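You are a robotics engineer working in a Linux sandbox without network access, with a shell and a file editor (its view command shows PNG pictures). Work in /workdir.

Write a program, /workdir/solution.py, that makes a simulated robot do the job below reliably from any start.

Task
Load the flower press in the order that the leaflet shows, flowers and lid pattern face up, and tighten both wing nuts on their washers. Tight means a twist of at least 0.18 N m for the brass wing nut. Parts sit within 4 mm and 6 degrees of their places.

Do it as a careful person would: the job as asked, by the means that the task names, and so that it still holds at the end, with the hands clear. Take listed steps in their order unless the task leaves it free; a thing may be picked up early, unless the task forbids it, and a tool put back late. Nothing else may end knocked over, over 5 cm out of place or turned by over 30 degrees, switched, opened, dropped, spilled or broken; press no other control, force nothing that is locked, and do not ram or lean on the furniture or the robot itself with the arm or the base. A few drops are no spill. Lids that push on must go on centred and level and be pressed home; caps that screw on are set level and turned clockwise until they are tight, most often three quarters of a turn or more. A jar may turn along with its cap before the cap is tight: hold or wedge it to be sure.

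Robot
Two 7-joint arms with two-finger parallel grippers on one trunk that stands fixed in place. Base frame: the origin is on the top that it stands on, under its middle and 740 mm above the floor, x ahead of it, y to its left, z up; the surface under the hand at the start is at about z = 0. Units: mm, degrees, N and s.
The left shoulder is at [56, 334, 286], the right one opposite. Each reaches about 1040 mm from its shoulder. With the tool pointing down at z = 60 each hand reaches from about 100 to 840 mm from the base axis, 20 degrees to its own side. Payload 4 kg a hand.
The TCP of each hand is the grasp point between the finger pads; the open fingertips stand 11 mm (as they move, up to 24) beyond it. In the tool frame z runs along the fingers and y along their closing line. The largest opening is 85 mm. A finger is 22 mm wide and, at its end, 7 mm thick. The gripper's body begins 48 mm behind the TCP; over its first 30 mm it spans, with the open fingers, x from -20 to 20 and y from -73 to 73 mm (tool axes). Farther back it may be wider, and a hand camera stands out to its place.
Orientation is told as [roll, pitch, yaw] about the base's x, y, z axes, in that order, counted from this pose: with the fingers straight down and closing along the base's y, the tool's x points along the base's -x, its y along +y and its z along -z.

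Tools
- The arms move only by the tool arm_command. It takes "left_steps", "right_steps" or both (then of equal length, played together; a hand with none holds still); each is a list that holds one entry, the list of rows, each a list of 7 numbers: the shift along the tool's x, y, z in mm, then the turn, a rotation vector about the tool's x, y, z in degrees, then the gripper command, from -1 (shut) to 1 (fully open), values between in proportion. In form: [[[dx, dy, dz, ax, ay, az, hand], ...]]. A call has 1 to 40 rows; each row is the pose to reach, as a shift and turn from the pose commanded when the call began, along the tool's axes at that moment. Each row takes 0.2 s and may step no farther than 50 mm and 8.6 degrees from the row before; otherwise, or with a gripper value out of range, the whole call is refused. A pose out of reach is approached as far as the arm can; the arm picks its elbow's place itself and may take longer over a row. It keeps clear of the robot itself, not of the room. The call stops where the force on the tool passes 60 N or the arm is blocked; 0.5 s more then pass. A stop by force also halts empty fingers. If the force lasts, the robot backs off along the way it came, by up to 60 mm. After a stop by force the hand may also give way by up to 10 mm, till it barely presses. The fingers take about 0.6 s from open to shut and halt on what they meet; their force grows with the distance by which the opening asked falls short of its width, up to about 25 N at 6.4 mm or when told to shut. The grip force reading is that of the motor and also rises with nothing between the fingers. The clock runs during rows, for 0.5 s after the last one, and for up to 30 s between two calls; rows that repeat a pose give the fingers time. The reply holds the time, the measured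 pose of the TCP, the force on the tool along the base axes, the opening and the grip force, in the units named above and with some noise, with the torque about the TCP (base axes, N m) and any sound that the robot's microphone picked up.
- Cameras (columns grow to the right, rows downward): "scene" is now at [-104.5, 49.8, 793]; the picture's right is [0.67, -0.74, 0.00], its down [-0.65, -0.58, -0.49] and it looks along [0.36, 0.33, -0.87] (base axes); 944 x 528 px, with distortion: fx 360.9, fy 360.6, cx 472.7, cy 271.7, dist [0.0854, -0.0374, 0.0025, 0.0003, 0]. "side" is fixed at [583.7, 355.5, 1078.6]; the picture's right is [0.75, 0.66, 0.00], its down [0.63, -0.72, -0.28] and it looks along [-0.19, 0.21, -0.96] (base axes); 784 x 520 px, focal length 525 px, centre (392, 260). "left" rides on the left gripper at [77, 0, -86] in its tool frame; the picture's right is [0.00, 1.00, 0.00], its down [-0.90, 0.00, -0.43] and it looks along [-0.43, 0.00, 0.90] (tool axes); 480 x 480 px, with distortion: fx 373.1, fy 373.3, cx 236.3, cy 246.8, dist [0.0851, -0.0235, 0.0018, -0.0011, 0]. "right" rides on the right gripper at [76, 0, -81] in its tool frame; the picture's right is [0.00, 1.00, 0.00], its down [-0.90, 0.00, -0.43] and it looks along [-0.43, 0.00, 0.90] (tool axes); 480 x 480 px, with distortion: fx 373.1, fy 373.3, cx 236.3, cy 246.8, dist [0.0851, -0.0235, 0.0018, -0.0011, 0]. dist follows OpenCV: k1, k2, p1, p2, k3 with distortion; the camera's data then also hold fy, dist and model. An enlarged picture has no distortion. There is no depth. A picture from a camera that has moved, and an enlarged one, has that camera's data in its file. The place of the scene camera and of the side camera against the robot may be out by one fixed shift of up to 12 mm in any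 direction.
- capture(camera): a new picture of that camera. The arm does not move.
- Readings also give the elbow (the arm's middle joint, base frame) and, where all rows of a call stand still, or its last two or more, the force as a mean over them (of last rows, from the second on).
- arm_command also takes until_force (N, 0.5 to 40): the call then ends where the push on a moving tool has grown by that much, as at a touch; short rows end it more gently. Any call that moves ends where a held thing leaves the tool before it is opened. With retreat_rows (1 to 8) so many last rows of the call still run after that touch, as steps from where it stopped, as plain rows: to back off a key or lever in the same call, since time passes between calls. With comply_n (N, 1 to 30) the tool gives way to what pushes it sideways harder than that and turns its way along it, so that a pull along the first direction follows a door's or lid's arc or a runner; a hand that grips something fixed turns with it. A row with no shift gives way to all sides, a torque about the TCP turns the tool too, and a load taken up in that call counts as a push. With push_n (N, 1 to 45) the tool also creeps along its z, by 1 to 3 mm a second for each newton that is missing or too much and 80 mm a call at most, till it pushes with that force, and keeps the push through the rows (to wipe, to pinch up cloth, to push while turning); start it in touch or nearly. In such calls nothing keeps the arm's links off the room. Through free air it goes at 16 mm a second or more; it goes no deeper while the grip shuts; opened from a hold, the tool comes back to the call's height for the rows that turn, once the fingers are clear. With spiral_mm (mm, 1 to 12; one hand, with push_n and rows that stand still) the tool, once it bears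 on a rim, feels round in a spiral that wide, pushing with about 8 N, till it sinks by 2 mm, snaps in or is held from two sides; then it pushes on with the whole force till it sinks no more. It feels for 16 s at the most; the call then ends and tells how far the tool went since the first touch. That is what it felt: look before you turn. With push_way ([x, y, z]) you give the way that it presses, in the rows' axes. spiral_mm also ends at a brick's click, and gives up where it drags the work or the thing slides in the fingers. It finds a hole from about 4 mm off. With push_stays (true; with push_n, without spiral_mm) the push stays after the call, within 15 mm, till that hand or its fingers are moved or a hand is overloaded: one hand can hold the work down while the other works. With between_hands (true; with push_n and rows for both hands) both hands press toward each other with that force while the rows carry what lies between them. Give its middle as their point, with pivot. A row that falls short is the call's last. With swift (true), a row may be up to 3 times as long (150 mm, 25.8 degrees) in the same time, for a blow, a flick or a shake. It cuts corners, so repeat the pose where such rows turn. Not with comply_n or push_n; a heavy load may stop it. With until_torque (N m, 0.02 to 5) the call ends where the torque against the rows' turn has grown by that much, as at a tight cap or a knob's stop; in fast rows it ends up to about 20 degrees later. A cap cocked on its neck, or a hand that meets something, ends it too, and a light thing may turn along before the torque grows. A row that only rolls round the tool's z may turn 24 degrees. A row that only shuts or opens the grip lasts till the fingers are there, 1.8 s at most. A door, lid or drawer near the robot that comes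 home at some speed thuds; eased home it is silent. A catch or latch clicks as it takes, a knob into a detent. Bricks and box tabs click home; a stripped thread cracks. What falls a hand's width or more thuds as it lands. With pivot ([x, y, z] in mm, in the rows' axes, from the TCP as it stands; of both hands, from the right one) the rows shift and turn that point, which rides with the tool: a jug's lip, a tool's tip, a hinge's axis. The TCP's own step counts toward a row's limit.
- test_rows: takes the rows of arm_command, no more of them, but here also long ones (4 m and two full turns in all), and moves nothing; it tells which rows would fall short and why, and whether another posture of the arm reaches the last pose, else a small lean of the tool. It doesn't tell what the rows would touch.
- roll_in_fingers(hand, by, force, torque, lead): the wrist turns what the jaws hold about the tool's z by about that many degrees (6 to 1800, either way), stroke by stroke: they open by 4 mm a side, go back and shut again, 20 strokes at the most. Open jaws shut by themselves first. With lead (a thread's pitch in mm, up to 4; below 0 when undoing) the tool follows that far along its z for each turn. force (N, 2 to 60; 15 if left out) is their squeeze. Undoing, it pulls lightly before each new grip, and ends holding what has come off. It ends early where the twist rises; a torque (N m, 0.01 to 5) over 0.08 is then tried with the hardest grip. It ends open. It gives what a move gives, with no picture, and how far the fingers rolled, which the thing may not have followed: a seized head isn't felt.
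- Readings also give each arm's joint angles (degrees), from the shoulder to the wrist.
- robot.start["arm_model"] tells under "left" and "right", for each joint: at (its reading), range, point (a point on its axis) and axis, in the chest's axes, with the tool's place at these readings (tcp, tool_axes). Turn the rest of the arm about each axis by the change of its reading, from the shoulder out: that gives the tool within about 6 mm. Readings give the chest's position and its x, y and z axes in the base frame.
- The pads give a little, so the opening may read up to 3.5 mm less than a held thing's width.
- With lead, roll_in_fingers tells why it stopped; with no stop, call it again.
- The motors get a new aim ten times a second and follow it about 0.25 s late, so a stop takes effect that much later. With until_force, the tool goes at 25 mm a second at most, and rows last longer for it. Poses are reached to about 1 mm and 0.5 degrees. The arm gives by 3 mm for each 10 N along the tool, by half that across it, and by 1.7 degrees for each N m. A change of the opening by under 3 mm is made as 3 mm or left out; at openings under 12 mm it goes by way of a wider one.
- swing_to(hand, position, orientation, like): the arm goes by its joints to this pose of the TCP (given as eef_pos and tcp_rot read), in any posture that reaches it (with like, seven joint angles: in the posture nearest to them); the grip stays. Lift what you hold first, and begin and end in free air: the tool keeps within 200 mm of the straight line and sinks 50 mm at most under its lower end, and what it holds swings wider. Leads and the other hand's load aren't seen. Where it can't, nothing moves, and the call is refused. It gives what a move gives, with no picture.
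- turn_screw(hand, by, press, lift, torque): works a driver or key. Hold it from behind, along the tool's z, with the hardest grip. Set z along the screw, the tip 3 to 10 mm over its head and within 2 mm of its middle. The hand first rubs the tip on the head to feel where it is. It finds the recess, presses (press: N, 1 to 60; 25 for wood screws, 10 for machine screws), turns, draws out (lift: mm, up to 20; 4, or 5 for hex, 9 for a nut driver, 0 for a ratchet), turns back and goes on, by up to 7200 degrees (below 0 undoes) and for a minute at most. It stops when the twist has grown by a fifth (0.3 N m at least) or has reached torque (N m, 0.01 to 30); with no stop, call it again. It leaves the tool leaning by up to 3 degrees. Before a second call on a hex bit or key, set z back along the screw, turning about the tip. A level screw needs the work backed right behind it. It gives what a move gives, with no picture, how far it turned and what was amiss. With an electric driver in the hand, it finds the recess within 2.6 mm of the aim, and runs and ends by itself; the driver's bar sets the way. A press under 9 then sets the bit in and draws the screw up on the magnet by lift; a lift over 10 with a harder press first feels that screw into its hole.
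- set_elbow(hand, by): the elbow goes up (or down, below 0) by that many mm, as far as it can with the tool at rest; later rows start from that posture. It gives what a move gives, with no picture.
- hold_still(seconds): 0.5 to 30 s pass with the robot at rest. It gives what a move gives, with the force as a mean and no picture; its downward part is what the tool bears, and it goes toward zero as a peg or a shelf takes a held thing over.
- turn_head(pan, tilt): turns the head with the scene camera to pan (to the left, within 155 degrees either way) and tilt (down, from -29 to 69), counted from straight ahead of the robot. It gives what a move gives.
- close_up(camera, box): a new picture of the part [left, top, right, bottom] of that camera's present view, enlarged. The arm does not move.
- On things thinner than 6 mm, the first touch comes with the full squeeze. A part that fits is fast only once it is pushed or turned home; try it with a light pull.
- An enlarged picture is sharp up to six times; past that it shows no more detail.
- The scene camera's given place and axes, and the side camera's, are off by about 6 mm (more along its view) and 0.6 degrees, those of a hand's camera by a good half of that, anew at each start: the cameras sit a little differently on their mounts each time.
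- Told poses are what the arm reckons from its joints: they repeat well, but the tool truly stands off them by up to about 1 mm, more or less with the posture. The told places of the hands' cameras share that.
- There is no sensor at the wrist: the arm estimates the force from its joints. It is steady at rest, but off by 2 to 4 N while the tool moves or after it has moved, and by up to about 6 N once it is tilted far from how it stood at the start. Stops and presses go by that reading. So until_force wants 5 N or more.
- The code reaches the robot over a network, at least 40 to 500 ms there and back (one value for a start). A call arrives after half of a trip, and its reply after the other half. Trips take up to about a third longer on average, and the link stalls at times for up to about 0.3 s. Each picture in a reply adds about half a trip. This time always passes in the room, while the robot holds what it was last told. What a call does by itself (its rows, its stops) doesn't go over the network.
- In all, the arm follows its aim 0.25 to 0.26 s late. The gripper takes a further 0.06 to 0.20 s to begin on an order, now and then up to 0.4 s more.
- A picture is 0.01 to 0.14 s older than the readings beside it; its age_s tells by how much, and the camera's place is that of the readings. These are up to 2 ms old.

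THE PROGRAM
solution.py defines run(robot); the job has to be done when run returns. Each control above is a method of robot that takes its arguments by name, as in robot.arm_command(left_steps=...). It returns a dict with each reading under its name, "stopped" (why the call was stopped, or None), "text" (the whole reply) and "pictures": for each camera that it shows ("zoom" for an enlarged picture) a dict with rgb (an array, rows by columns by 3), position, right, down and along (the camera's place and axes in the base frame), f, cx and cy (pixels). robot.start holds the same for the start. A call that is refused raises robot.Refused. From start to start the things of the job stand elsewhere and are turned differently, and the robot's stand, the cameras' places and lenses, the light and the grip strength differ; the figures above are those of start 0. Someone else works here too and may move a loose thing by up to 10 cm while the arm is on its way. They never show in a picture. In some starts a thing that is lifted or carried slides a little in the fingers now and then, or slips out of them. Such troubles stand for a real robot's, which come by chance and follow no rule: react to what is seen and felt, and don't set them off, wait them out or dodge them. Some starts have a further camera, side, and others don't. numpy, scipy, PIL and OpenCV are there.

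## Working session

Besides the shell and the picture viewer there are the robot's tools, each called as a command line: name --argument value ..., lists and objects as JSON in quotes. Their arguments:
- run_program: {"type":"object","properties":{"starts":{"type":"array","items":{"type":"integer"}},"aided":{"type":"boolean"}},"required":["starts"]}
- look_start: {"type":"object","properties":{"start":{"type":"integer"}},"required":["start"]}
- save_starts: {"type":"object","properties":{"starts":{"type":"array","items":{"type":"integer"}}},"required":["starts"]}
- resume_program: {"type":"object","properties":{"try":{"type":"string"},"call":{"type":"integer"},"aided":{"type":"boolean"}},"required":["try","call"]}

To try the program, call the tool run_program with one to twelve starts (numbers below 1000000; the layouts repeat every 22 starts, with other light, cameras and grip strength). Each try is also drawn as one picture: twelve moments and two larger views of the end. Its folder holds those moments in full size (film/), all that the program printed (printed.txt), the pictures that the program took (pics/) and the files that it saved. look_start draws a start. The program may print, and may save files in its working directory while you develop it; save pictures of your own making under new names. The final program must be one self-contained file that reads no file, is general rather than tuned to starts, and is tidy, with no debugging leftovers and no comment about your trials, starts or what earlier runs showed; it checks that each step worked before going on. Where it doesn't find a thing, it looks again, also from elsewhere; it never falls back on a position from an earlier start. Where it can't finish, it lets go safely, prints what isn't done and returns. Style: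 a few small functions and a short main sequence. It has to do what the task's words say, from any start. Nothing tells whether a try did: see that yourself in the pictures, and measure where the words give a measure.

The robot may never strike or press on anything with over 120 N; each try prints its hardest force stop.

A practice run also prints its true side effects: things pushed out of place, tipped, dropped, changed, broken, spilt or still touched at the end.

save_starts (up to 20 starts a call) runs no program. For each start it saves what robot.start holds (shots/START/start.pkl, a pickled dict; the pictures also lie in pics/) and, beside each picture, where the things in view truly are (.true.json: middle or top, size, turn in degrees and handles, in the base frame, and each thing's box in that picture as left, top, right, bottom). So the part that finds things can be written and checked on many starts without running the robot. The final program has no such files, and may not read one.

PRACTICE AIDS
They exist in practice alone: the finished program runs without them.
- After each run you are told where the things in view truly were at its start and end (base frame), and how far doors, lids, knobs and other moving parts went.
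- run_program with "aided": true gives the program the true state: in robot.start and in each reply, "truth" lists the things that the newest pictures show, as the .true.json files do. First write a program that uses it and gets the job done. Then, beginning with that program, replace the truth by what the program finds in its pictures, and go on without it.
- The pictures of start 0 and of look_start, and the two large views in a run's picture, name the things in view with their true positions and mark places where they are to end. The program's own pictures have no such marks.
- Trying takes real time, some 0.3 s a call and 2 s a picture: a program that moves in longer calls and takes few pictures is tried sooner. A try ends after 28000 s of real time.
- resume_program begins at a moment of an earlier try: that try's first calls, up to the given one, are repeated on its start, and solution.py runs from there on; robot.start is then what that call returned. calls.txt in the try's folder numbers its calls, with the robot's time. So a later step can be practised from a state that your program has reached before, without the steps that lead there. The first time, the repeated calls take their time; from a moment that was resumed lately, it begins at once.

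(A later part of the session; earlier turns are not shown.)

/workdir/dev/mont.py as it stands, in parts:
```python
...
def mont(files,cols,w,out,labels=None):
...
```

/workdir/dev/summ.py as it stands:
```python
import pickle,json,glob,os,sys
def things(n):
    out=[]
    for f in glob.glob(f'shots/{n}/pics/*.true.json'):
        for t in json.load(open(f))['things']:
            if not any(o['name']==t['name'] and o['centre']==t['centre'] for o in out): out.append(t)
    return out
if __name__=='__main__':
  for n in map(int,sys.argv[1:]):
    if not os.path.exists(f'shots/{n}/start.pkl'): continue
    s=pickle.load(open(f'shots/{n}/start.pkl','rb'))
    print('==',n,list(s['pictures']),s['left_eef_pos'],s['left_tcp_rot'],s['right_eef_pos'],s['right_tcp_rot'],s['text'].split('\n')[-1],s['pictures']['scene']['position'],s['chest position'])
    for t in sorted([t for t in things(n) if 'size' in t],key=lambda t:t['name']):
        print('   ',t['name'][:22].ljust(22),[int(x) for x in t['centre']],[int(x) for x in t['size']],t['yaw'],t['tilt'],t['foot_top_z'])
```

View /workdir/view/a.png

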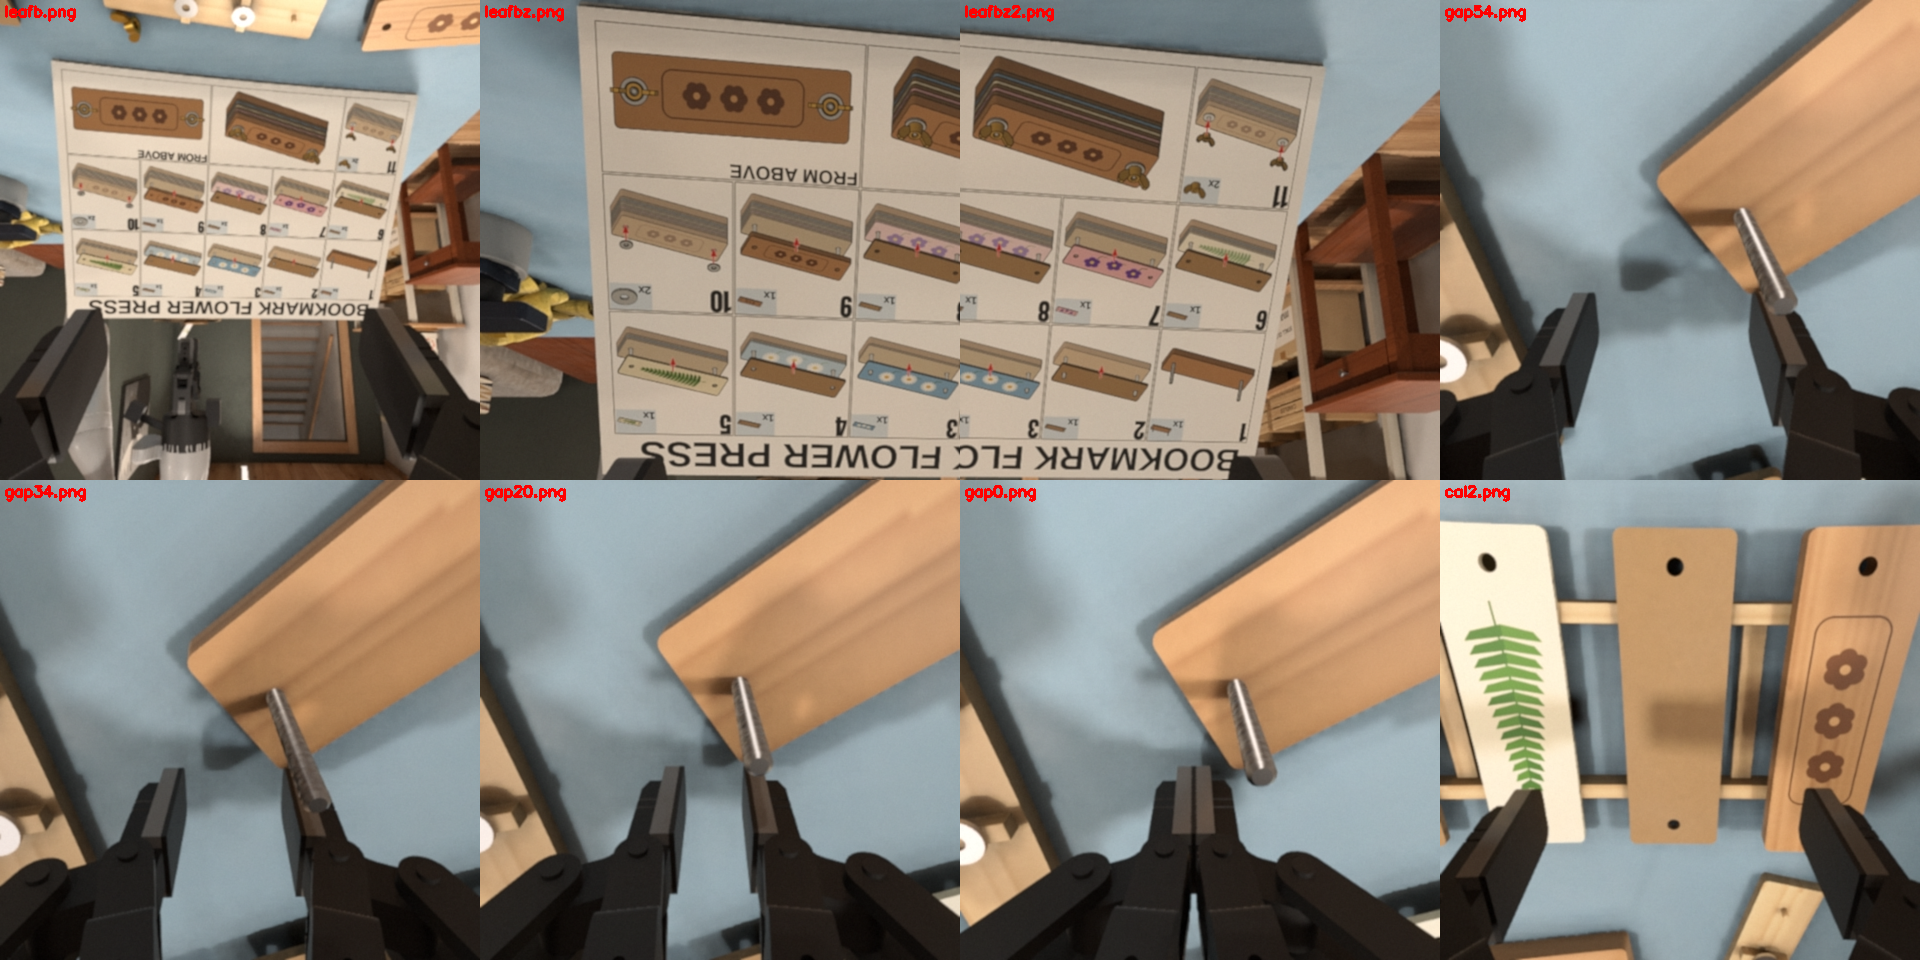

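```bash
cd /workdir; cat > dev/lib0.py <<'E'
import numpy as np, cv2, pickle
from scipy.spatial.transform import Rotation as Rot
np.set_printoptions(precision=2,suppress=True,linewidth=200)
R0=np.diag([-1.,1.,-1.])
def rot(rpy): return Rot.from_euler('xyz',rpy,degrees=True).as_matrix()@R0
def rpy(R): return Rot.from_matrix(R@R0.T).as_euler('xyz',degrees=True)
def RV(v): return Rot.from_rotvec(v,degrees=True).as_matrix()
def rv(R): return Rot.from_matrix(R).as_rotvec(degrees=True)
def down(yaw,lean=0,roll=0):
    return RV([0,0,yaw])@RV([0,lean,0])@RV([roll,0,0])@R0
class Arm:
    def __init__(s,robot,hand):
        s.r=robot;s.h=hand;s.take(robot.start);s.grip=float(np.clip(s.gap/42.5-1,-1,1));s.sync();s.v=True
    def sync(s): s.cp=s.p.copy();s.cR=s.R.copy()
    def take(s,rep):
        s.rep=rep
        s.p=np.array(rep[s.h+'_eef_pos'],float);s.R=rot(rep[s.h+'_tcp_rot'])
        s.gap=rep[s.h+'_finger_gap'];s.F=np.array(rep[s.h+'_wrist_force']);s.T=np.array(rep[s.h+'_ft_torque']);s.q=np.array(rep[s.h+'_joint angles'])
        return rep
    def send(s,rows,**kw):
        rows=[[float(x) for x in r] for r in rows]
        s.take(s.r.arm_command(**{s.h+'_steps':[rows]},**kw))
        s.cp=s.cp+s.cR@np.array(rows[-1][:3]);s.cR=s.cR@RV(rows[-1][3:6])
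        if s.rep['stopped'] or 'push_n' in kw or 'comply_n' in kw: s.sync()
    def move(s,p=None,R=None,gap=None,step=40,turn=8,hold=0,tag='',**kw):
        if gap is not None: s.grip=float(np.clip(gap/42.5-1,-1,1))
        p=s.cp if p is None else np.array(p,float);R=s.cR if R is None else R
        while True:
            d=s.cR.T@(p-s.cp);w=rv(s.cR.T@R)
            n=max(1,int(np.ceil(max(np.linalg.norm(d)/step,np.linalg.norm(w)/turn)-1e-6)))
            rows=[[*(d*k/n),*(w*k/n),s.grip] for k in range(1,n+1)]
            rows+=[rows[-1]]*hold
            s.send(rows[:40],**kw)
            if len(rows)<=40 or s.rep['stopped']: break
        if s.v: s.say(tag+' '+str(p),p,R)
        return s.rep
    def say(s,tag,p=None,R=None):
        p=s.cp if p is None else p;R=s.cR if R is None else R
        print(tag,'err',s.p-p,rv(s.R@R.T),'gap',s.gap,'F',s.F,'T',s.T,'q7',s.q[6],(s.rep['stopped'] or '')[:90],'t',s.rep['time'],[l for l in s.rep['text'].split('\n') if 'sound' in l or 'heard' in l] or '')
    def shot(s,name,box=None):
        rep=s.r.capture(camera=s.h) if box is None else s.r.close_up(camera=s.h,box=box)
        pic=rep['pictures']['zoom' if box else s.h]
        pic=dict(pic);pic['tcp']=np.array(rep.get(s.h+'_eef_pos',s.p));pic['R']=rot(rep[s.h+'_tcp_rot']) if s.h+'_tcp_rot' in rep else s.R
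        s.truth=rep.get('truth')
        pickle.dump(pic,open(name+'.pkl','wb'));cv2.imwrite(name+'.png',pic['rgb'][:,:,::-1])
        return pic
def project(pic,P):
    d=np.array(P)-pic['position'];z=d@pic['along']
    x=d@pic['right']/z;y=d@pic['down']/z
    return np.array([pic['cx']+pic['f']*x,pic['cy']+pic['f']*y])
def box(pic,P,half):
    u,v=project(pic,P);u=np.clip(u,half,480-half);v=np.clip(v,half,480-half)
    return [int(u-half),int(v-half),int(u+half),int(v+half)]
E
cat > dev/e3.py <<'E'
def run(robot):
    a=Arm(robot,'left')
    a.move([420,560,300],down(0),hold=3)
    P=np.array([340,500,100.]);Y=down(-90)
    a.move(P,Y,hold=2)
    for k in range(4): a.move(hold=1,tag='same')
    for k in range(6): a.move(P+[.2*k+.2,0,0],tag='x.2')
    for k in range(4): a.move(P+[1.2,0,-k-1],tag='z1')
    for k in range(3): a.move(P+[1.2,0,-4],down(-90+.2*k+.2),tag='yaw.2')
    for k in range(3): a.move(P+[1.2,0,-4-10*(k+1)],step=2,tag='z10 slow')
    for k in range(3): a.move(P+[1.2,0,-4-10*(k%2)],step=10,hold=6,tag='z10 hold')
    for g in (85,70,54,34,20,13):
        a.move([340,500,35],Y,gap=g,hold=4)
        r=a.move([340,500,0],Y,step=1.5,until_force=5)
        print('TOUCH',g,a.gap,a.p,a.F)
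    a.move([340,500,100],Y,gap=85)
E
cat dev/lib0.py dev/e3.py > solution.py
```

```text
(no output)
```

run_program --starts '[0]'

```text
start 0: the program ran to its end; ended at 61 s after 38 calls; force stops 0; side effects: none; picture: runs/006_start0/film.png
truly, at the start (base frame, mm): flower press base middle [422.0, 599.0, 33.0], turned 111.0 degrees; corrugated card layer middle [643.0, 649.0, 14.0], turned -176.0 degrees; blue daisy blotter middle [179.0, 503.0, 14.0], turned 175.0 degrees; corrugated card layer middle [185.0, 586.0, 14.0], turned 175.0 degrees; cream fern blotter middle [648.0, 566.0, 14.0], turned -176.0 degrees; corrugated card layer middle [653.0, 483.0, 14.0], turned -176.0 degrees; pink viola blotter middle [192.0, 669.0, 14.0], turned 175.0 degrees; corrugated card layer middle [172.0, 421.0, 14.0], turned 175.0 degrees; wooden press lid middle [658.0, 400.0, 17.0], turned -176.0 degrees; steel washer middle [457.0, 402.0, 16.0], turned 170.0 degrees; steel washer middle [408.0, 411.0, 16.0], turned 170.0 degrees; brass wing nut middle [350.0, 379.0, 6.0], turned -67.0 degrees; brass wing nut middle [342.0, 650.0, 6.0], turned 93.0 degrees; flower press leaflet middle [451.0, 209.0, 133.0], turned 173.0 degrees; ribbed drying rack middle [182.0, 545.0, 6.0], turned 175.0 degrees; white tray middle [580.0, -35.0, 12.0], turned 0.0 degrees
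truly, at the end (base frame, mm): flower press base middle [422.0, 599.0, 33.0], turned 111.0 degrees; corrugated card layer middle [643.0, 649.0, 14.0], turned -176.0 degrees; blue daisy blotter middle [179.0, 503.0, 14.0], turned 175.0 degrees; corrugated card layer middle [185.0, 586.0, 14.0], turned 175.0 degrees; cream fern blotter middle [648.0, 566.0, 14.0], turned -176.0 degrees; corrugated card layer middle [653.0, 483.0, 14.0], turned -176.0 degrees; pink viola blotter middle [192.0, 669.0, 14.0], turned 175.0 degrees; corrugated card layer middle [172.0, 421.0, 14.0], turned 175.0 degrees; wooden press lid middle [658.0, 400.0, 17.0], turned -176.0 degrees; steel washer middle [457.0, 402.0, 16.0], turned 170.0 degrees; steel washer middle [408.0, 411.0, 16.0], turned 170.0 degrees; brass wing nut middle [350.0, 379.0, 6.0], turned -67.0 degrees; brass wing nut middle [342.0, 650.0, 6.0], turned 93.0 degrees; hardware block middle [433.0, 407.0, 8.0], turned 170.0 degrees; ribbed drying rack middle [182.0, 545.0, 6.0], turned 175.0 degrees; flower press leaflet middle [451.0, 209.0, 133.0], turned 173.0 degrees
] [-0.   0.2 -0. ] gap 85.3 F [-0.3  0.1 -1.5] T [ 0.02 -0.16 -0.11] q7 -63.7  t 31.6 
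 [340. 500.  35.] err [ 0.3  0.1 -0.1] [0.1 0.1 0.1] gap 85.3 F [-0.4  0.   0.1] T [ 0.04 -0.23  0.07] q7 -64.2  t 33.4 
 [340. 500.   0.] err [ 0.   0.1 10.9] [-0.   0.1  0.1] gap 85.3 F [ 0.  -0.2  1.5] T [ 0.   -0.04  0.05] q7 -64.2 stopped in row 18 (left hand): the force on the tool changed by as much as was asked; the  t 37.7 
TOUCH 85 85.3 [340.  500.1  10.9] [ 0.  -0.2  1.5]
 [340. 500.  35.] err [ 0.2 -0.2 -0.4] [-0.   0.1  0.1] gap 70.3 F [ 0.7 -0.6 -0.5] T [ 0.22 -0.01 -0.06] q7 -63.7  t 39.3 
 [340. 500.   0.] err [ 0.5  0.  16.1] [0.  0.  0.1] gap 70.3 F [-0.2  0.   1.3] T [-0.02 -0.09  0.06] q7 -63.7 stopped in row 15 (left hand): the force on the tool changed by as much as was asked; the  t 43.0 
TOUCH 70 70.3 [340.5 500.   16.1] [-0.2  0.   1.3]
 [340. 500.  35.] err [-0.9 -0.4  0.3] [ 0.1 -0.  -0.4] gap 54.4 F [ 0.1  0.3 -0.6] T [-0.08 -0.08 -0.08] q7 -62.9  t 44.6 
 [340. 500.   0.] err [-0.1  0.1 20.1] [ 0.   0.  -0.4] gap 54.4 F [0.9 0.  1.4] T [-0.16  0.13  0.04] q7 -62.9 stopped in row 12 (left hand): the force on the tool changed by as much as was asked; the  t 47.6 
TOUCH 54 54.4 [339.9 500.1  20.1] [0.9 0.  1.4]
 [340. 500.  35.] err [-0.5  0.   0.2] [0.  0.  0.1] gap 34.4 F [-0.9 -0.6 -1.3] T [ 0.1  -0.1  -0.11] q7 -62.9  t 49.2 
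 [340. 500.   0.] err [-0.3  0.3 23.2] [0.  0.  0.1] gap 34.4 F [-0.7  0.3  0.9] T [ 0.11 -0.23  0.01] q7 -62.8 stopped in row 10 (left hand): the force on the tool changed by as much as was asked; the  t 51.8 
TOUCH 34 34.4 [339.7 500.3  23.2] [-0.7  0.3  0.9]
 [340. 500.  35.] err [-0.3 -0.5  0. ] [0.  0.  0.1] gap 20.4 F [ 0.4 -0.1 -1.3] T [ 0.   -0.03 -0.17] q7 -62.7  t 53.4 
 [340. 500.   0.] err [-0.6 -0.6 24.2] [0.  0.  0.1] gap 20.4 F [0.3 0.3 1.4] T [0.05 0.2  0.14] q7 -62.6 stopped in row 9 (left hand): the force on the tool changed by as much as was asked; the c t 55.8 
TOUCH 20 20.4 [339.4 499.4  24.2] [0.3 0.3 1.4]
 [340. 500.  35.] err [0.2 0.2 0. ] [0.  0.  0.1] gap 13.2 F [ 0.9 -0.1 -0.6] T [-0.06 -0.01 -0.12] q7 -62.4  t 57.4 
 [340. 500.   0.] err [ 0.5  0.2 24.3] [0.  0.  0.1] gap 13.2 F [-0.4 -0.5  0.5] T [ 0.15 -0.1   0.01] q7 -62.4 stopped in row 9 (left hand): the force on the tool changed by as much as was asked; the c t 59.9 
TOUCH 13 13.2 [340.5 500.2  24.3] [-0.4 -0.5  0.5]
 [340. 500. 100.] err [0.1 0.1 0.5] [ 0.2 -0.3 -0. ] gap 84.8 F [ 0.8 -0.4  0.7] T [ 0.19  0.04 -0.21] q7 -60.8  t 60.9
```

```bash
cd /workdir; cat $(ls -d runs/* | tail -1)/printed.txt | cut -c1-150
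```

```text
 [420. 560. 300.] err [ 0.1  0.  -0.2] [0. 0. 0.] gap 85.3 F [-0.3  0.5 -0.4] T [-0.19 -0.02 -0.08] q7 -143.5  t 2.6 
 [340. 500. 100.] err [-0.2 -0.3 -0.2] [-0.   0.2  0.1] gap 85.3 F [0.8 0.1 0.4] T [0.08 0.12 0.17] q7 -63.7  t 6.0 
same [340. 500. 100.] err [-0.1 -0.2  0. ] [-0.   0.2  0.1] gap 85.3 F [0.8 0.1 0.4] T [0.1  0.11 0.18] q7 -63.7  t 7.0 
same [340. 500. 100.] err [-0.1 -0.2  0. ] [-0.   0.2  0.1] gap 85.3 F [0.8 0.1 0.4] T [0.07 0.11 0.17] q7 -63.7  t 8.0 
same [340. 500. 100.] err [-0.1 -0.2  0. ] [-0.   0.2  0.1] gap 85.3 F [0.7 0.1 0.5] T [0.09 0.1  0.17] q7 -63.7  t 9.0 
same [340. 500. 100.] err [-0.1 -0.2  0. ] [-0.   0.2  0.1] gap 85.3 F [0.8 0.  0.4] T [0.11 0.1  0.14] q7 -63.7  t 10.0 
x.2 [340.2 500.  100. ] err [-0.3 -0.2  0. ] [-0.   0.2  0.1] gap 85.3 F [0.8 0.1 0.4] T [0.08 0.1  0.18] q7 -63.7  t 10.8 
x.2 [340.4 500.  100. ] err [-0.5 -0.2  0. ] [-0.   0.2  0.1] gap 85.3 F [0.8 0.1 0.5] T [0.1  0.1  0.17] q7 -63.7  t 11.6 
x.2 [340.6 500.  100. ] err [0.3 0.6 0. ] [-0.   0.2  0.1] gap 85.3 F [ 0.6 -0.3  0. ] T [0.05 0.02 0.05] q7 -63.7  t 12.4 
x.2 [340.8 500.  100. ] err [ 0.   0.5 -0.1] [-0.   0.2  0.1] gap 85.3 F [ 0.6 -0.3  0. ] T [0.05 0.03 0.04] q7 -63.7  t 13.2 
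x.2 [341. 500. 100.] err [-0.1  0.5 -0.1] [-0.   0.2  0.1] gap 85.3 F [ 0.5 -0.3  0.1] T [0.07 0.02 0.04] q7 -63.7  t 14.0 
x.2 [341.2 500.  100. ] err [-0.4  0.5 -0.1] [-0.   0.2  0.1] gap 85.3 F [ 0.5 -0.2  0.1] T [0.03 0.02 0.04] q7 -63.7  t 14.8 
z1 [341.2 500.   99. ] err [-0.5  0.5 -0.4] [-0.   0.2  0.1] gap 85.3 F [ 0.3 -0.3  0.5] T [ 0.16  0.03 -0.01] q7 -63.7  t 15.6 
z1 [341.2 500.   98. ] err [-0.6  0.3 -0.4] [-0.   0.2  0.1] gap 85.3 F [ 0.5 -0.3  1. ] T [ 0.13 -0.08 -0.09] q7 -63.7  t 16.4 
z1 [341.2 500.   97. ] err [-0.7  0.3 -0.4] [-0.   0.2  0.1] gap 85.3 F [ 0.2 -0.1  0.9] T [-0.05 -0.11  0.01] q7 -63.8  t 17.2 
z1 [341.2 500.   96. ] err [-0.3  0.7 -0.1] [-0.   0.2  0.1] gap 85.3 F [ 0.8 -0.4  1.3] T [ 0.03  0.02 -0.01] q7 -63.8  t 18.0 
yaw.2 [341.2 500.   96. ] err [-0.5  0.5 -0.4] [-0.   0.2 -0.1] gap 85.3 F [ 0.3 -0.2  1.4] T [ 0.04 -0.02  0.02] q7 -63.8  t 18.9 
yaw.2 [341.2 500.   96. ] err [-0.5  0.6 -0.3] [-0.   0.2 -0.3] gap 85.3 F [ 0.3 -0.2  1.4] T [ 0.05 -0.01  0.01] q7 -63.8  t 19.6 
yaw.2 [341.2 500.   96. ] err [-0.5  0.5 -0.4] [-0.   0.2 -0. ] gap 85.3 F [ 0.5 -0.3  0.6] T [0.01 0.   0.12] q7 -64.2  t 20.4 
z10 slow [341.2 500.   86. ] err [-0.1  0.1  0. ] [-0.   0.2 -0. ] gap 85.3 F [ 0.8 -0.2  0.5] T [0.03 0.14 0.1 ] q7 -64.4  t 22.0 
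z10 slow [341.2 500.   76. ] err [ 0.3  0.3 -0.2] [-0.   0.2 -0. ] gap 85.3 F [ 0.  -0.6  0.7] T [0.08 0.12 0.1 ] q7 -64.7  t 23.6 
z10 slow [341.2 500.   66. ] err [ 0.2 -0.1 -0.1] [-0.   0.2 -0. ] gap 85.3 F [ 0.1 -0.1  0.5] T [ 0.04 -0.01  0.05] q7 -64.9  t 25.2 
z10 hold [341.2 500.   96. ] err [-0.6 -0.2 -0.3] [-0.   0.2 -0. ] gap 85.3 F [ 0.1  0.5 -0.3] T [ 0.02  0.03 -0.11] q7 -63.8  t 27.6 
z10 hold [341.2 500.   86. ] err [0.  0.3 0.6] [-0.   0.2 -0. ] gap 85.3 F [0.2 1.2 0.8] T [-0.24 -0.02  0.  ] q7 -64.0  t 29.6 
z10 hold [341.2 500.   96. ] err [-0.4 -0.1 -0.3] [-0.   0.2 -0. ] gap 85.3 F [-0.3  0.1 -1.5] T [ 0.02 -0.16 -0.11] q7 -63.7  t 31.6 
 [340. 500.  35.] err [ 0.3  0.1 -0.1] [0.1 0.1 0.1] gap 85.3 F [-0.4  0.   0.1] T [ 0.04 -0.23  0.07] q7 -64.2  t 33.4 
 [340. 500.   0.] err [ 0.   0.1 10.9] [-0.   0.1  0.1] gap 85.3 F [ 0.  -0.2  1.5] T [ 0.   -0.04  0.05] q7 -64.2 stopped in row 18 (left hand): the 
TOUCH 85 85.3 [340.  500.1  10.9] [ 0.  -0.2  1.5]
 [340. 500.  35.] err [ 0.2 -0.2 -0.4] [-0.   0.1  0.1] gap 70.3 F [ 0.7 -0.6 -0.5] T [ 0.22 -0.01 -0.06] q7 -63.7  t 39.3 
 [340. 500.   0.] err [ 0.5  0.  16.1] [0.  0.  0.1] gap 70.3 F [-0.2  0.   1.3] T [-0.02 -0.09  0.06] q7 -63.7 stopped in row 15 (left hand): the for
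TOUCH 70 70.3 [340.5 500.   16.1] [-0.2  0.   1.3]
 [340. 500.  35.] err [-0.9 -0.4  0.3] [ 0.1 -0.  -0.4] gap 54.4 F [ 0.1  0.3 -0.6] T [-0.08 -0.08 -0.08] q7 -62.9  t 44.6 
 [340. 500.   0.] err [-0.1  0.1 20.1] [ 0.   0.  -0.4] gap 54.4 F [0.9 0.  1.4] T [-0.16  0.13  0.04] q7 -62.9 stopped in row 12 (left hand): the for
TOUCH 54 54.4 [339.9 500.1  20.1] [0.9 0.  1.4]
 [340. 500.  35.] err [-0.5  0.   0.2] [0.  0.  0.1] gap 34.4 F [-0.9 -0.6 -1.3] T [ 0.1  -0.1  -0.11] q7 -62.9  t 49.2 
 [340. 500.   0.] err [-0.3  0.3 23.2] [0.  0.  0.1] gap 34.4 F [-0.7  0.3  0.9] T [ 0.11 -0.23  0.01] q7 -62.8 stopped in row 10 (left hand): the for
TOUCH 34 34.4 [339.7 500.3  23.2] [-0.7  0.3  0.9]
 [340. 500.  35.] err [-0.3 -0.5  0. ] [0.  0.  0.1] gap 20.4 F [ 0.4 -0.1 -1.3] T [ 0.   -0.03 -0.17] q7 -62.7  t 53.4 
 [340. 500.   0.] err [-0.6 -0.6 24.2] [0.  0.  0.1] gap 20.4 F [0.3 0.3 1.4] T [0.05 0.2  0.14] q7 -62.6 stopped in row 9 (left hand): the force on t
TOUCH 20 20.4 [339.4 499.4  24.2] [0.3 0.3 1.4]
 [340. 500.  35.] err [0.2 0.2 0. ] [0.  0.  0.1] gap 13.2 F [ 0.9 -0.1 -0.6] T [-0.06 -0.01 -0.12] q7 -62.4  t 57.4 
 [340. 500.   0.] err [ 0.5  0.2 24.3] [0.  0.  0.1] gap 13.2 F [-0.4 -0.5  0.5] T [ 0.15 -0.1   0.01] q7 -62.4 stopped in row 9 (left hand): the forc
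TOUCH 13 13.2 [340.5 500.2  24.3] [-0.4 -0.5  0.5]
 [340. 500. 100.] err [0.1 0.1 0.5] [ 0.2 -0.3 -0. ] gap 84.8 F [ 0.8 -0.4  0.7] T [ 0.19  0.04 -0.21] q7 -60.8  t 60.9 
```

```bash
cd /workdir
python3 -c "
import pickle,glob
for n in [0,2,4,9,31,38,53,60,81,82,125]:
    s=pickle.load(open(f'shots/{n}/start.pkl','rb'));print(n,s['left_eef_pos'],s['left_joint angles'],s['right_eef_pos'],s['right_joint angles'],s['head pan, tilt'],[(round(p['f']),p['rgb'].shape[:2]) for p in s['pictures'].values()])
"
cat > dev/leaf.py <<'E'
import sys;sys.path.insert(0,'dev')
from summ import *;from mont import mont;import numpy as np,cv2
ims=[];lab=[]
for L in range(22):
    best=None
    for n in [L,L+22,L+44,L+66,L+110]:
        if not os.path.exists(f'shots/{n}/start.pkl'): continue
        t=[t for t in things(n) if t['name']=='flower press leaflet']
        if not t: continue
        t=t[0];p=pickle.load(open(f'shots/{n}/start.pkl','rb'))['pictures']['side']
        a=np.radians(t['yaw']);u=np.array([np.cos(a),np.sin(a),0]);v=np.array([np.sin(a),-np.cos(a),0])
        s,h=np.meshgrid(np.linspace(-215,215,300),np.linspace(1,0,200))
        P=np.array([*t['centre'][:2],0])+s[...,None]*u+((96-150*h)[...,None])*v+h[...,None]*[0,0,265]
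        d=P-p['position'];z=d@p['along'];U=p['cx']+p['f']*(d@p['right'])/z;V=p['cy']+p['f']*(d@p['down'])/z
        im=cv2.remap(p['rgb'][:,:,::-1].copy(),U.astype('f'),V.astype('f'),1)
        sc=(im.sum(2)>0).mean()*np.linalg.norm([U[0,0]-U[-1,0],V[0,0]-V[-1,0]])
        if best is None or sc>best[0]: best=(sc,im,n)
    if best: ims.append(best[1]);lab.append(str(best[2]))
mont(ims,5,300,'view/a.png',lab)
E
python3 dev/leaf.py
```

```text
0 [167.9, 662.6, 351.1] [-49.1, 5.0, 25.8, 93.6, -2.2, 81.9, -104.9] [375.1, 31.7, 300.9] [51.6, 23.9, 4.5, 77.1, -1.8, 79.0, 132.8] [41.9, 60.7] [(361, (528, 944)), (373, (480, 480)), (373, (480, 480)), (525, (520, 784))]
2 [67.1, 805.0, 261.4] [-78.9, 24.9, 15.7, 83.7, -6.9, 72.4, -84.6] [373.5, 49.8, 256.1] [50.2, 27.2, -0.1, 80.3, 0.1, 72.4, 129.6] [40.9, 45.9] [(408, (528, 944)), (373, (480, 480)), (373, (480, 480)), (537, (520, 784))]
4 [468.4, 588.8, 260.5] [-16.8, 26.7, 24.6, 82.3, -11.2, 73.5, -137.7] [376.2, 15.1, 255.9] [47.0, 24.1, -0.5, 85.4, 0.2, 70.6, 132.4] [65.5, 50.1] [(355, (528, 944)), (373, (480, 480)), (373, (480, 480)), (576, (520, 784))]
9 [458.4, -35.2, 260.8] [28.2, 36.5, -27.4, 67.6, 16.2, 79.6, 126.1] [210.6, -781.3, 260.6] [-59.5, 25.1, 18.6, 83.8, -8.0, 72.4, -101.1] [-46.8, 41.4] [(355, (528, 944)), (373, (480, 480)), (373, (480, 480)), (671, (520, 784))]
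31 [543.1, -21.8, 293.5] [30.3, 43.2, -15.2, 46.2, 10.3, 91.5, 138.8] [498.9, -335.6, 293.1] [-41.8, 34.9, -71.0, 84.8, 33.0, 83.6, 150.4] [-33.8, 42.0] [(358, (528, 944)), (373, (480, 480)), (373, (480, 480)), (648, (520, 784))]
38 [457.8, -44.8, 242.1] [20.1, 43.3, -48.5, 68.1, 31.3, 81.4, 115.2] [498.8, -335.5, 244.2] [-43.3, 42.2, -76.8, 91.0, 41.6, 80.5, 142.6] [-36.4, 54.0] [(413, (528, 944)), (373, (480, 480)), (373, (480, 480)), (585, (520, 784))]
53 [371.7, -59.0, 220.9] [37.8, 31.6, -21.8, 82.4, 12.1, 68.3, 118.8] [498.7, -335.2, 244.4] [-39.3, 34.3, -62.8, 91.1, 31.4, 74.1, 151.7] [-20.9, 40.6] [(396, (528, 944)), (373, (480, 480)), (373, (480, 480)), (503, (520, 784))]
60 [374.0, -40.8, 219.6] [39.8, 29.3, -15.5, 85.3, 8.2, 66.6, 123.4] [172.1, -661.1, 244.3] [-50.0, 9.9, 25.3, 108.7, -4.7, 62.4, -102.9] [-39.0, 45.6] [(383, (528, 944)), (373, (480, 480)), (373, (480, 480)), (680, (520, 784))]
81 [374.1, -41.9, 221.1] [37.5, 29.7, -19.2, 84.9, 10.2, 67.0, 121.6] [499.2, -336.2, 243.8] [131.4, -45.6, 95.0, 94.2, 45.8, 83.4, 139.1] [-24.0, 48.1] [(396, (528, 944)), (373, (480, 480)), (373, (480, 480)), (556, (520, 784))]
82 [455.0, -68.2, 275.9] [25.2, 43.0, -45.6, 59.8, 29.2, 87.4, 116.5] [172.2, -661.4, 275.9] [-48.5, 7.9, 26.5, 104.7, -3.8, 68.2, -103.8] [-52.9, 59.5] [(368, (528, 944)), (373, (480, 480)), (373, (480, 480)), (525, (520, 784))]
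125 [375.1, -13.2, 262.7] [45.8, 23.6, -2.0, 84.8, 0.8, 71.6, 132.1] [499.1, -335.5, 263.2] [-40.4, 34.4, -65.9, 88.7, 31.8, 77.7, 151.4] [-26.7, 46.5] [(394, (528, 944)), (373, (480, 480)), (373, (480, 480)), (632, (520, 784))]
```

View /workdir/view/a.png

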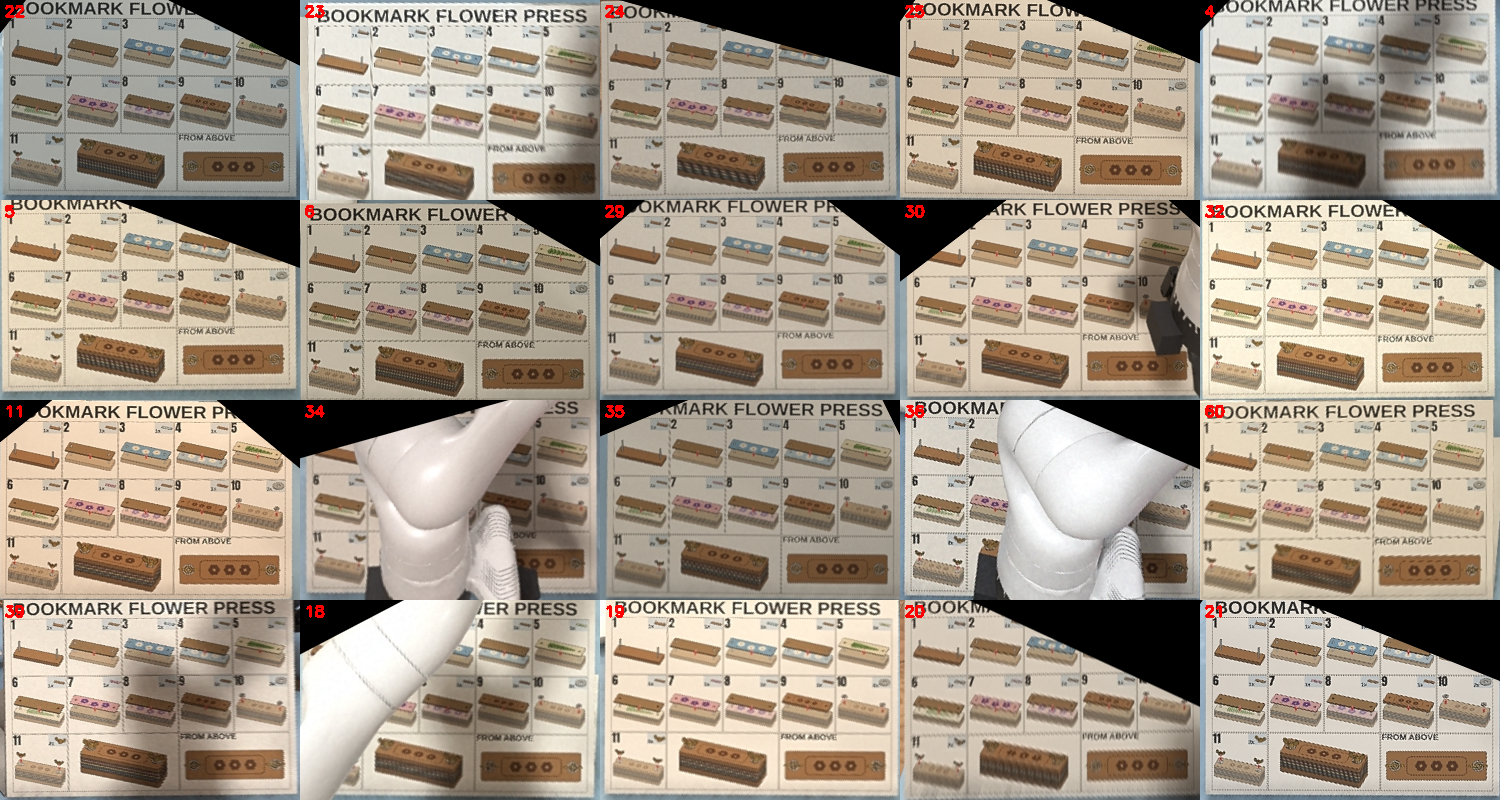

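```bash
cd /workdir; mkdir -p src
cat > src/a_core.py <<'E'
"""Load the flower press as its leaflet shows and tighten both wing nuts (mm, degrees, N)."""
import cv2
import numpy as np
from scipy import ndimage, optimize
from scipy.spatial.transform import Rotation

UP = np.array([0.0, 0.0, 1.0])
DOWNWARD = np.diag([-1.0, 1.0, -1.0])
UPPER_ARM, FOREARM, WRIST = 421.0, 314.0, 310.0


class Trouble(Exception):
    """A step did not come out as it should."""


def turn(vector):
    return Rotation.from_rotvec(vector, degrees=True).as_matrix()


def turn_of(matrix):
    return Rotation.from_matrix(matrix).as_rotvec(degrees=True)


def spin(yaw):
    return turn(UP * yaw)


def wrap(angle, period=360.0):
    return (angle + period / 2) % period - period / 2


def bearing(vector):
    return np.degrees(np.arctan2(vector[1], vector[0]))


def attitude(yaw, lean=0.0, roll=0.0):
    """Tool axes; a positive lean swings the hand's camera over the top."""
    return Rotation.from_euler('xyz', [roll, lean, yaw], degrees=True).as_matrix() @ DOWNWARD


def angles_of(axes):
    return Rotation.from_matrix(axes @ DOWNWARD).as_euler('xyz', degrees=True)[::-1]


def finger_length(gap):
    """How far the fingertips stand beyond the TCP at this opening."""
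    return np.sqrt(57.15 ** 2 - (gap / 2 - 5.2) ** 2) - 32.5


class View:
    """A hand camera's picture with its place in the base frame."""

    def __init__(self, picture, tcp, tool, gap, mount):
        self.rgb = picture['rgb']
        self.told = np.array(picture['position']), np.array([picture[k] for k in ('right', 'down', 'along')]).T
        self.focal = np.array([picture['f'], picture.get('fy', picture['f'])])
        self.centre = np.array([picture['cx'], picture['cy']])
        self.dist = np.array(picture.get('dist', np.zeros(5)), float)
        self.tcp, self.tool, self.gap = tcp, tool, gap
        self.correct(mount)

    def correct(self, mount):
        """Apply the camera's shift and turn on its mount, given in tool axes."""
        self.eye = self.told[0] + self.tool @ mount[:3]
        self.axes = turn(self.tool @ mount[3:]) @ self.told[1]

    def project(self, points):
        local = (points - self.eye) @ self.axes
        flat = np.clip(local[..., :2] / np.maximum(local[..., 2:], 1e-3), -1.2, 1.2)
        x, y, (k1, k2, p1, p2, k3) = flat[..., 0], flat[..., 1], self.dist
        r = x * x + y * y
        bend = np.stack([2 * p1 * x * y + p2 * (r + 2 * x * x), p1 * (r + 2 * y * y) + 2 * p2 * x * y], -1)
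        return (flat * (1 + r * (k1 + r * (k2 + r * k3)))[..., None] + bend) * self.focal + self.centre


class Hand:
    """One arm with its gripper and camera."""

    def __init__(self, robot, side):
        self.robot, self.side = robot, side
        self.shoulder = np.array(robot.start['arm_model'][side]['point'][1]) + robot.start['chest position']
        self.mount = np.zeros(6)
        self.note(robot.start)
        self.aim, self.aim_tool, self.aim_gap = self.tcp, self.tool, min(self.gap, 85.0)
        picture = robot.start['pictures'][side]
        self.eye = (np.array(picture['position']) - self.tcp) @ self.tool
        self.eye_axes = self.tool.T @ np.array([picture[k] for k in ('right', 'down', 'along')]).T

    def note(self, reply):
        self.reply = reply
        self.tcp = np.array(reply[f'{self.side}_eef_pos'])
        self.tool = attitude(*reply[f'{self.side}_tcp_rot'][::-1])
        self.gap = reply[f'{self.side}_finger_gap']
        self.force = np.array(reply[f'{self.side}_wrist_force'])
        self.torque = np.array(reply[f'{self.side}_ft_torque'])
        self.joints = np.array(reply[f'{self.side}_joint angles'])

    def play(self, poses, **options):
        """Run through these poses, one a row; tell whether the arm was stopped on the way."""
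        for first in range(0, len(poses), 40):
            part = poses[first:first + 40]
            rows = [[*map(float, (p - self.aim) @ self.aim_tool), *map(float, turn_of(self.aim_tool.T @ axes)),
                     float(np.clip(self.aim_gap / 42.5 - 1, -1, 1))] for p, axes in part]
            self.note(self.robot.arm_command(**{f'{self.side}_steps': [rows]}, **options))
            if self.reply['stopped']:
                self.aim, self.aim_tool = self.tcp, self.tool
                return True
            self.aim, self.aim_tool = part[-1]
        return False

    def path(self, tcp, tool, step=45.0, swing=None):
        """Rows along a straight line, turning by the given yaw or else the short way round."""
        begin = angles_of(self.aim_tool)
        change = wrap(angles_of(tool) - begin)
        change[0] = change[0] if swing is None else swing
        pace = 23.0 if np.linalg.norm(tcp - self.aim) + np.abs([*begin[1:], *change[1:]]).sum() < 1e-6 else 8.0
        count = int(max(np.linalg.norm(tcp - self.aim) / step, np.linalg.norm(change) / pace)) + 1
        return [(self.aim + (tcp - self.aim) * k, attitude(*(begin + change * k))) for k in np.arange(1, count + 1) / count]

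    def move(self, tcp, tool=None, step=45.0, rest=0, **options):
        poses = self.path(np.array(tcp, float), self.aim_tool if tool is None else tool, step)
        return self.play(poses + poses[-1:] * rest, **options)

    def wind(self, tcp, tool):
        """The hand's yaw counted from the wrist's bearing, with the middle of its range at zero."""
        return wrap(angles_of(tool)[0] - bearing(tcp - WRIST * tool[:, 2] - self.shoulder) + 180)

    def travel(self, tcp, tool, height=110.0):
        """Rise, cross over the way round that the wrist allows, and come down at the pose."""
        tcp = np.array(tcp, float)
        if self.aim[2] < height - 1:
            self.move([*self.aim[:2], height])
        over = np.array([*tcp[:2], max(tcp[2], height)])
        last_joint = self.joints[6] * (1 if self.side == 'right' else -1)
        wound = last_joint + wrap(self.wind(self.aim, self.aim_tool) - last_joint)
        sweep = bearing(over - WRIST * tool[:, 2] - self.shoulder) - bearing(self.aim - WRIST * self.aim_tool[:, 2] - self.shoulder)
        poses = self.path(over, tool, swing=self.wind(over, tool) - wound + wrap(sweep))
        self.play(poses + poses[-1:] * 2)
        if over[2] > tcp[2]:
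            self.move(tcp, tool, rest=2)

    def grip(self, gap):
        self.aim_gap = gap
        self.play([(self.aim, self.aim_tool)])

    def stance(self, point, tool, distance, pixel=(240, 170)):
        """Where the TCP must be for the point to show at this pixel from this far."""
        ray = self.eye_axes @ np.append((np.array(pixel) - 240) / 373, 1)
        return point - tool @ (self.eye + self.mount[:3] + distance * ray / np.linalg.norm(ray))

    def look(self, box=None):
        reply = self.robot.close_up(camera=self.side, box=box) if box else self.robot.capture(camera=self.side)
        self.note(reply)
        return View(reply['pictures']['zoom' if box else self.side], self.tcp, self.tool, self.gap, self.mount)
E
cat > dev/dbg.py <<'E'


import pickle as _pk
np.set_printoptions(precision=2,suppress=True,linewidth=200)
def save(view,name,**extra):
    _pk.dump(dict(view.__dict__,**extra),open(name+'.pkl','wb'))
def say(h,tag):
    print(f"{h.reply['time']:.0f}s",tag,h.tcp,angles_of(h.tool),'err',h.tcp-h.aim,'gap',h.gap,'F',h.force,'T',h.torque,'q',h.joints.round().astype(int),(h.reply['stopped'] or '')[:100])
E
cat > dev/e4.py <<'E'
def run(robot):
    side='left' if robot.start['pictures']['scene']['along'][1]>0 else 'right'
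    h=Hand(robot,side);sg=1 if side=='left' else -1
    T=[]
    def tr():
        for t in h.reply.get('truth') or []:
            if 'size' in t and not any(o['name']==t['name'] and np.linalg.norm(np.subtract(o['centre'],t['centre']))<5 for o in T): T.append(t)
    tr()
    h.move([*h.aim[:2],380])
    for k,az in enumerate((30,62,-2)):
        c=h.shoulder*[1,1,0]+spin(sg*az)@[470,0,15]
        tool=attitude(sg*az-90,10)
        h.travel(h.stance(c,tool,480),tool);say(h,'survey')
        save(h.look(),f'sv{k}');tr()
    def th(n): return [t for t in T if n in t['name']]
    def best(c,yaw,period=180):
        return min((attitude(yaw+k*period) for k in range(360//period)),key=lambda R:abs(h.wind(c,R)))
    cards=sorted(th('card layer'),key=lambda t:abs(np.linalg.norm((t['centre']-h.shoulder)[:2])-500))
    c=np.array(cards[0]['centre'])
    az=bearing(c-h.shoulder)
    for k,(w,d) in enumerate(((-135,200),(-45,330),(45,200),(135,330))):
        tool=attitude(az-180+w)
        h.travel(h.stance(c,tool,d),tool,150);say(h,'cal');save(h.look(),f'cal{k}',truth=cards[0])
    b=th('press base')[0];c=np.array([*b['centre'][:2],40.]);tool=best(c,b['yaw'])
    h.travel(h.stance(c,tool,200,(240,220)),tool,130);save(h.look(),'base',truth=b)
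    h.travel(h.stance(c,tool,270,(75,160)),tool,130);save(h.look(),'baseside',truth=b)
    save(h.look([0,10,300,310]),'basesidez',truth=b)
    mid=np.mean([t['centre'] for t in cards],0)
    for k,t in enumerate(th('nut')+th('washer')[:1]):
        c=np.array(t['centre']);tool=attitude(bearing(c-mid))
        h.travel(h.stance(c,tool,190,(240,100)),tool,110);v=h.look();save(v,f'small{k}',truth=t)
        save(h.look([180,40,300,160]),f'smallz{k}',truth=t);say(h,'small')
    _pk.dump(T,open('truth.pkl','wb'))
E
cat src/a_core.py dev/dbg.py dev/e4.py > solution.py
```

```text
(no output)
```

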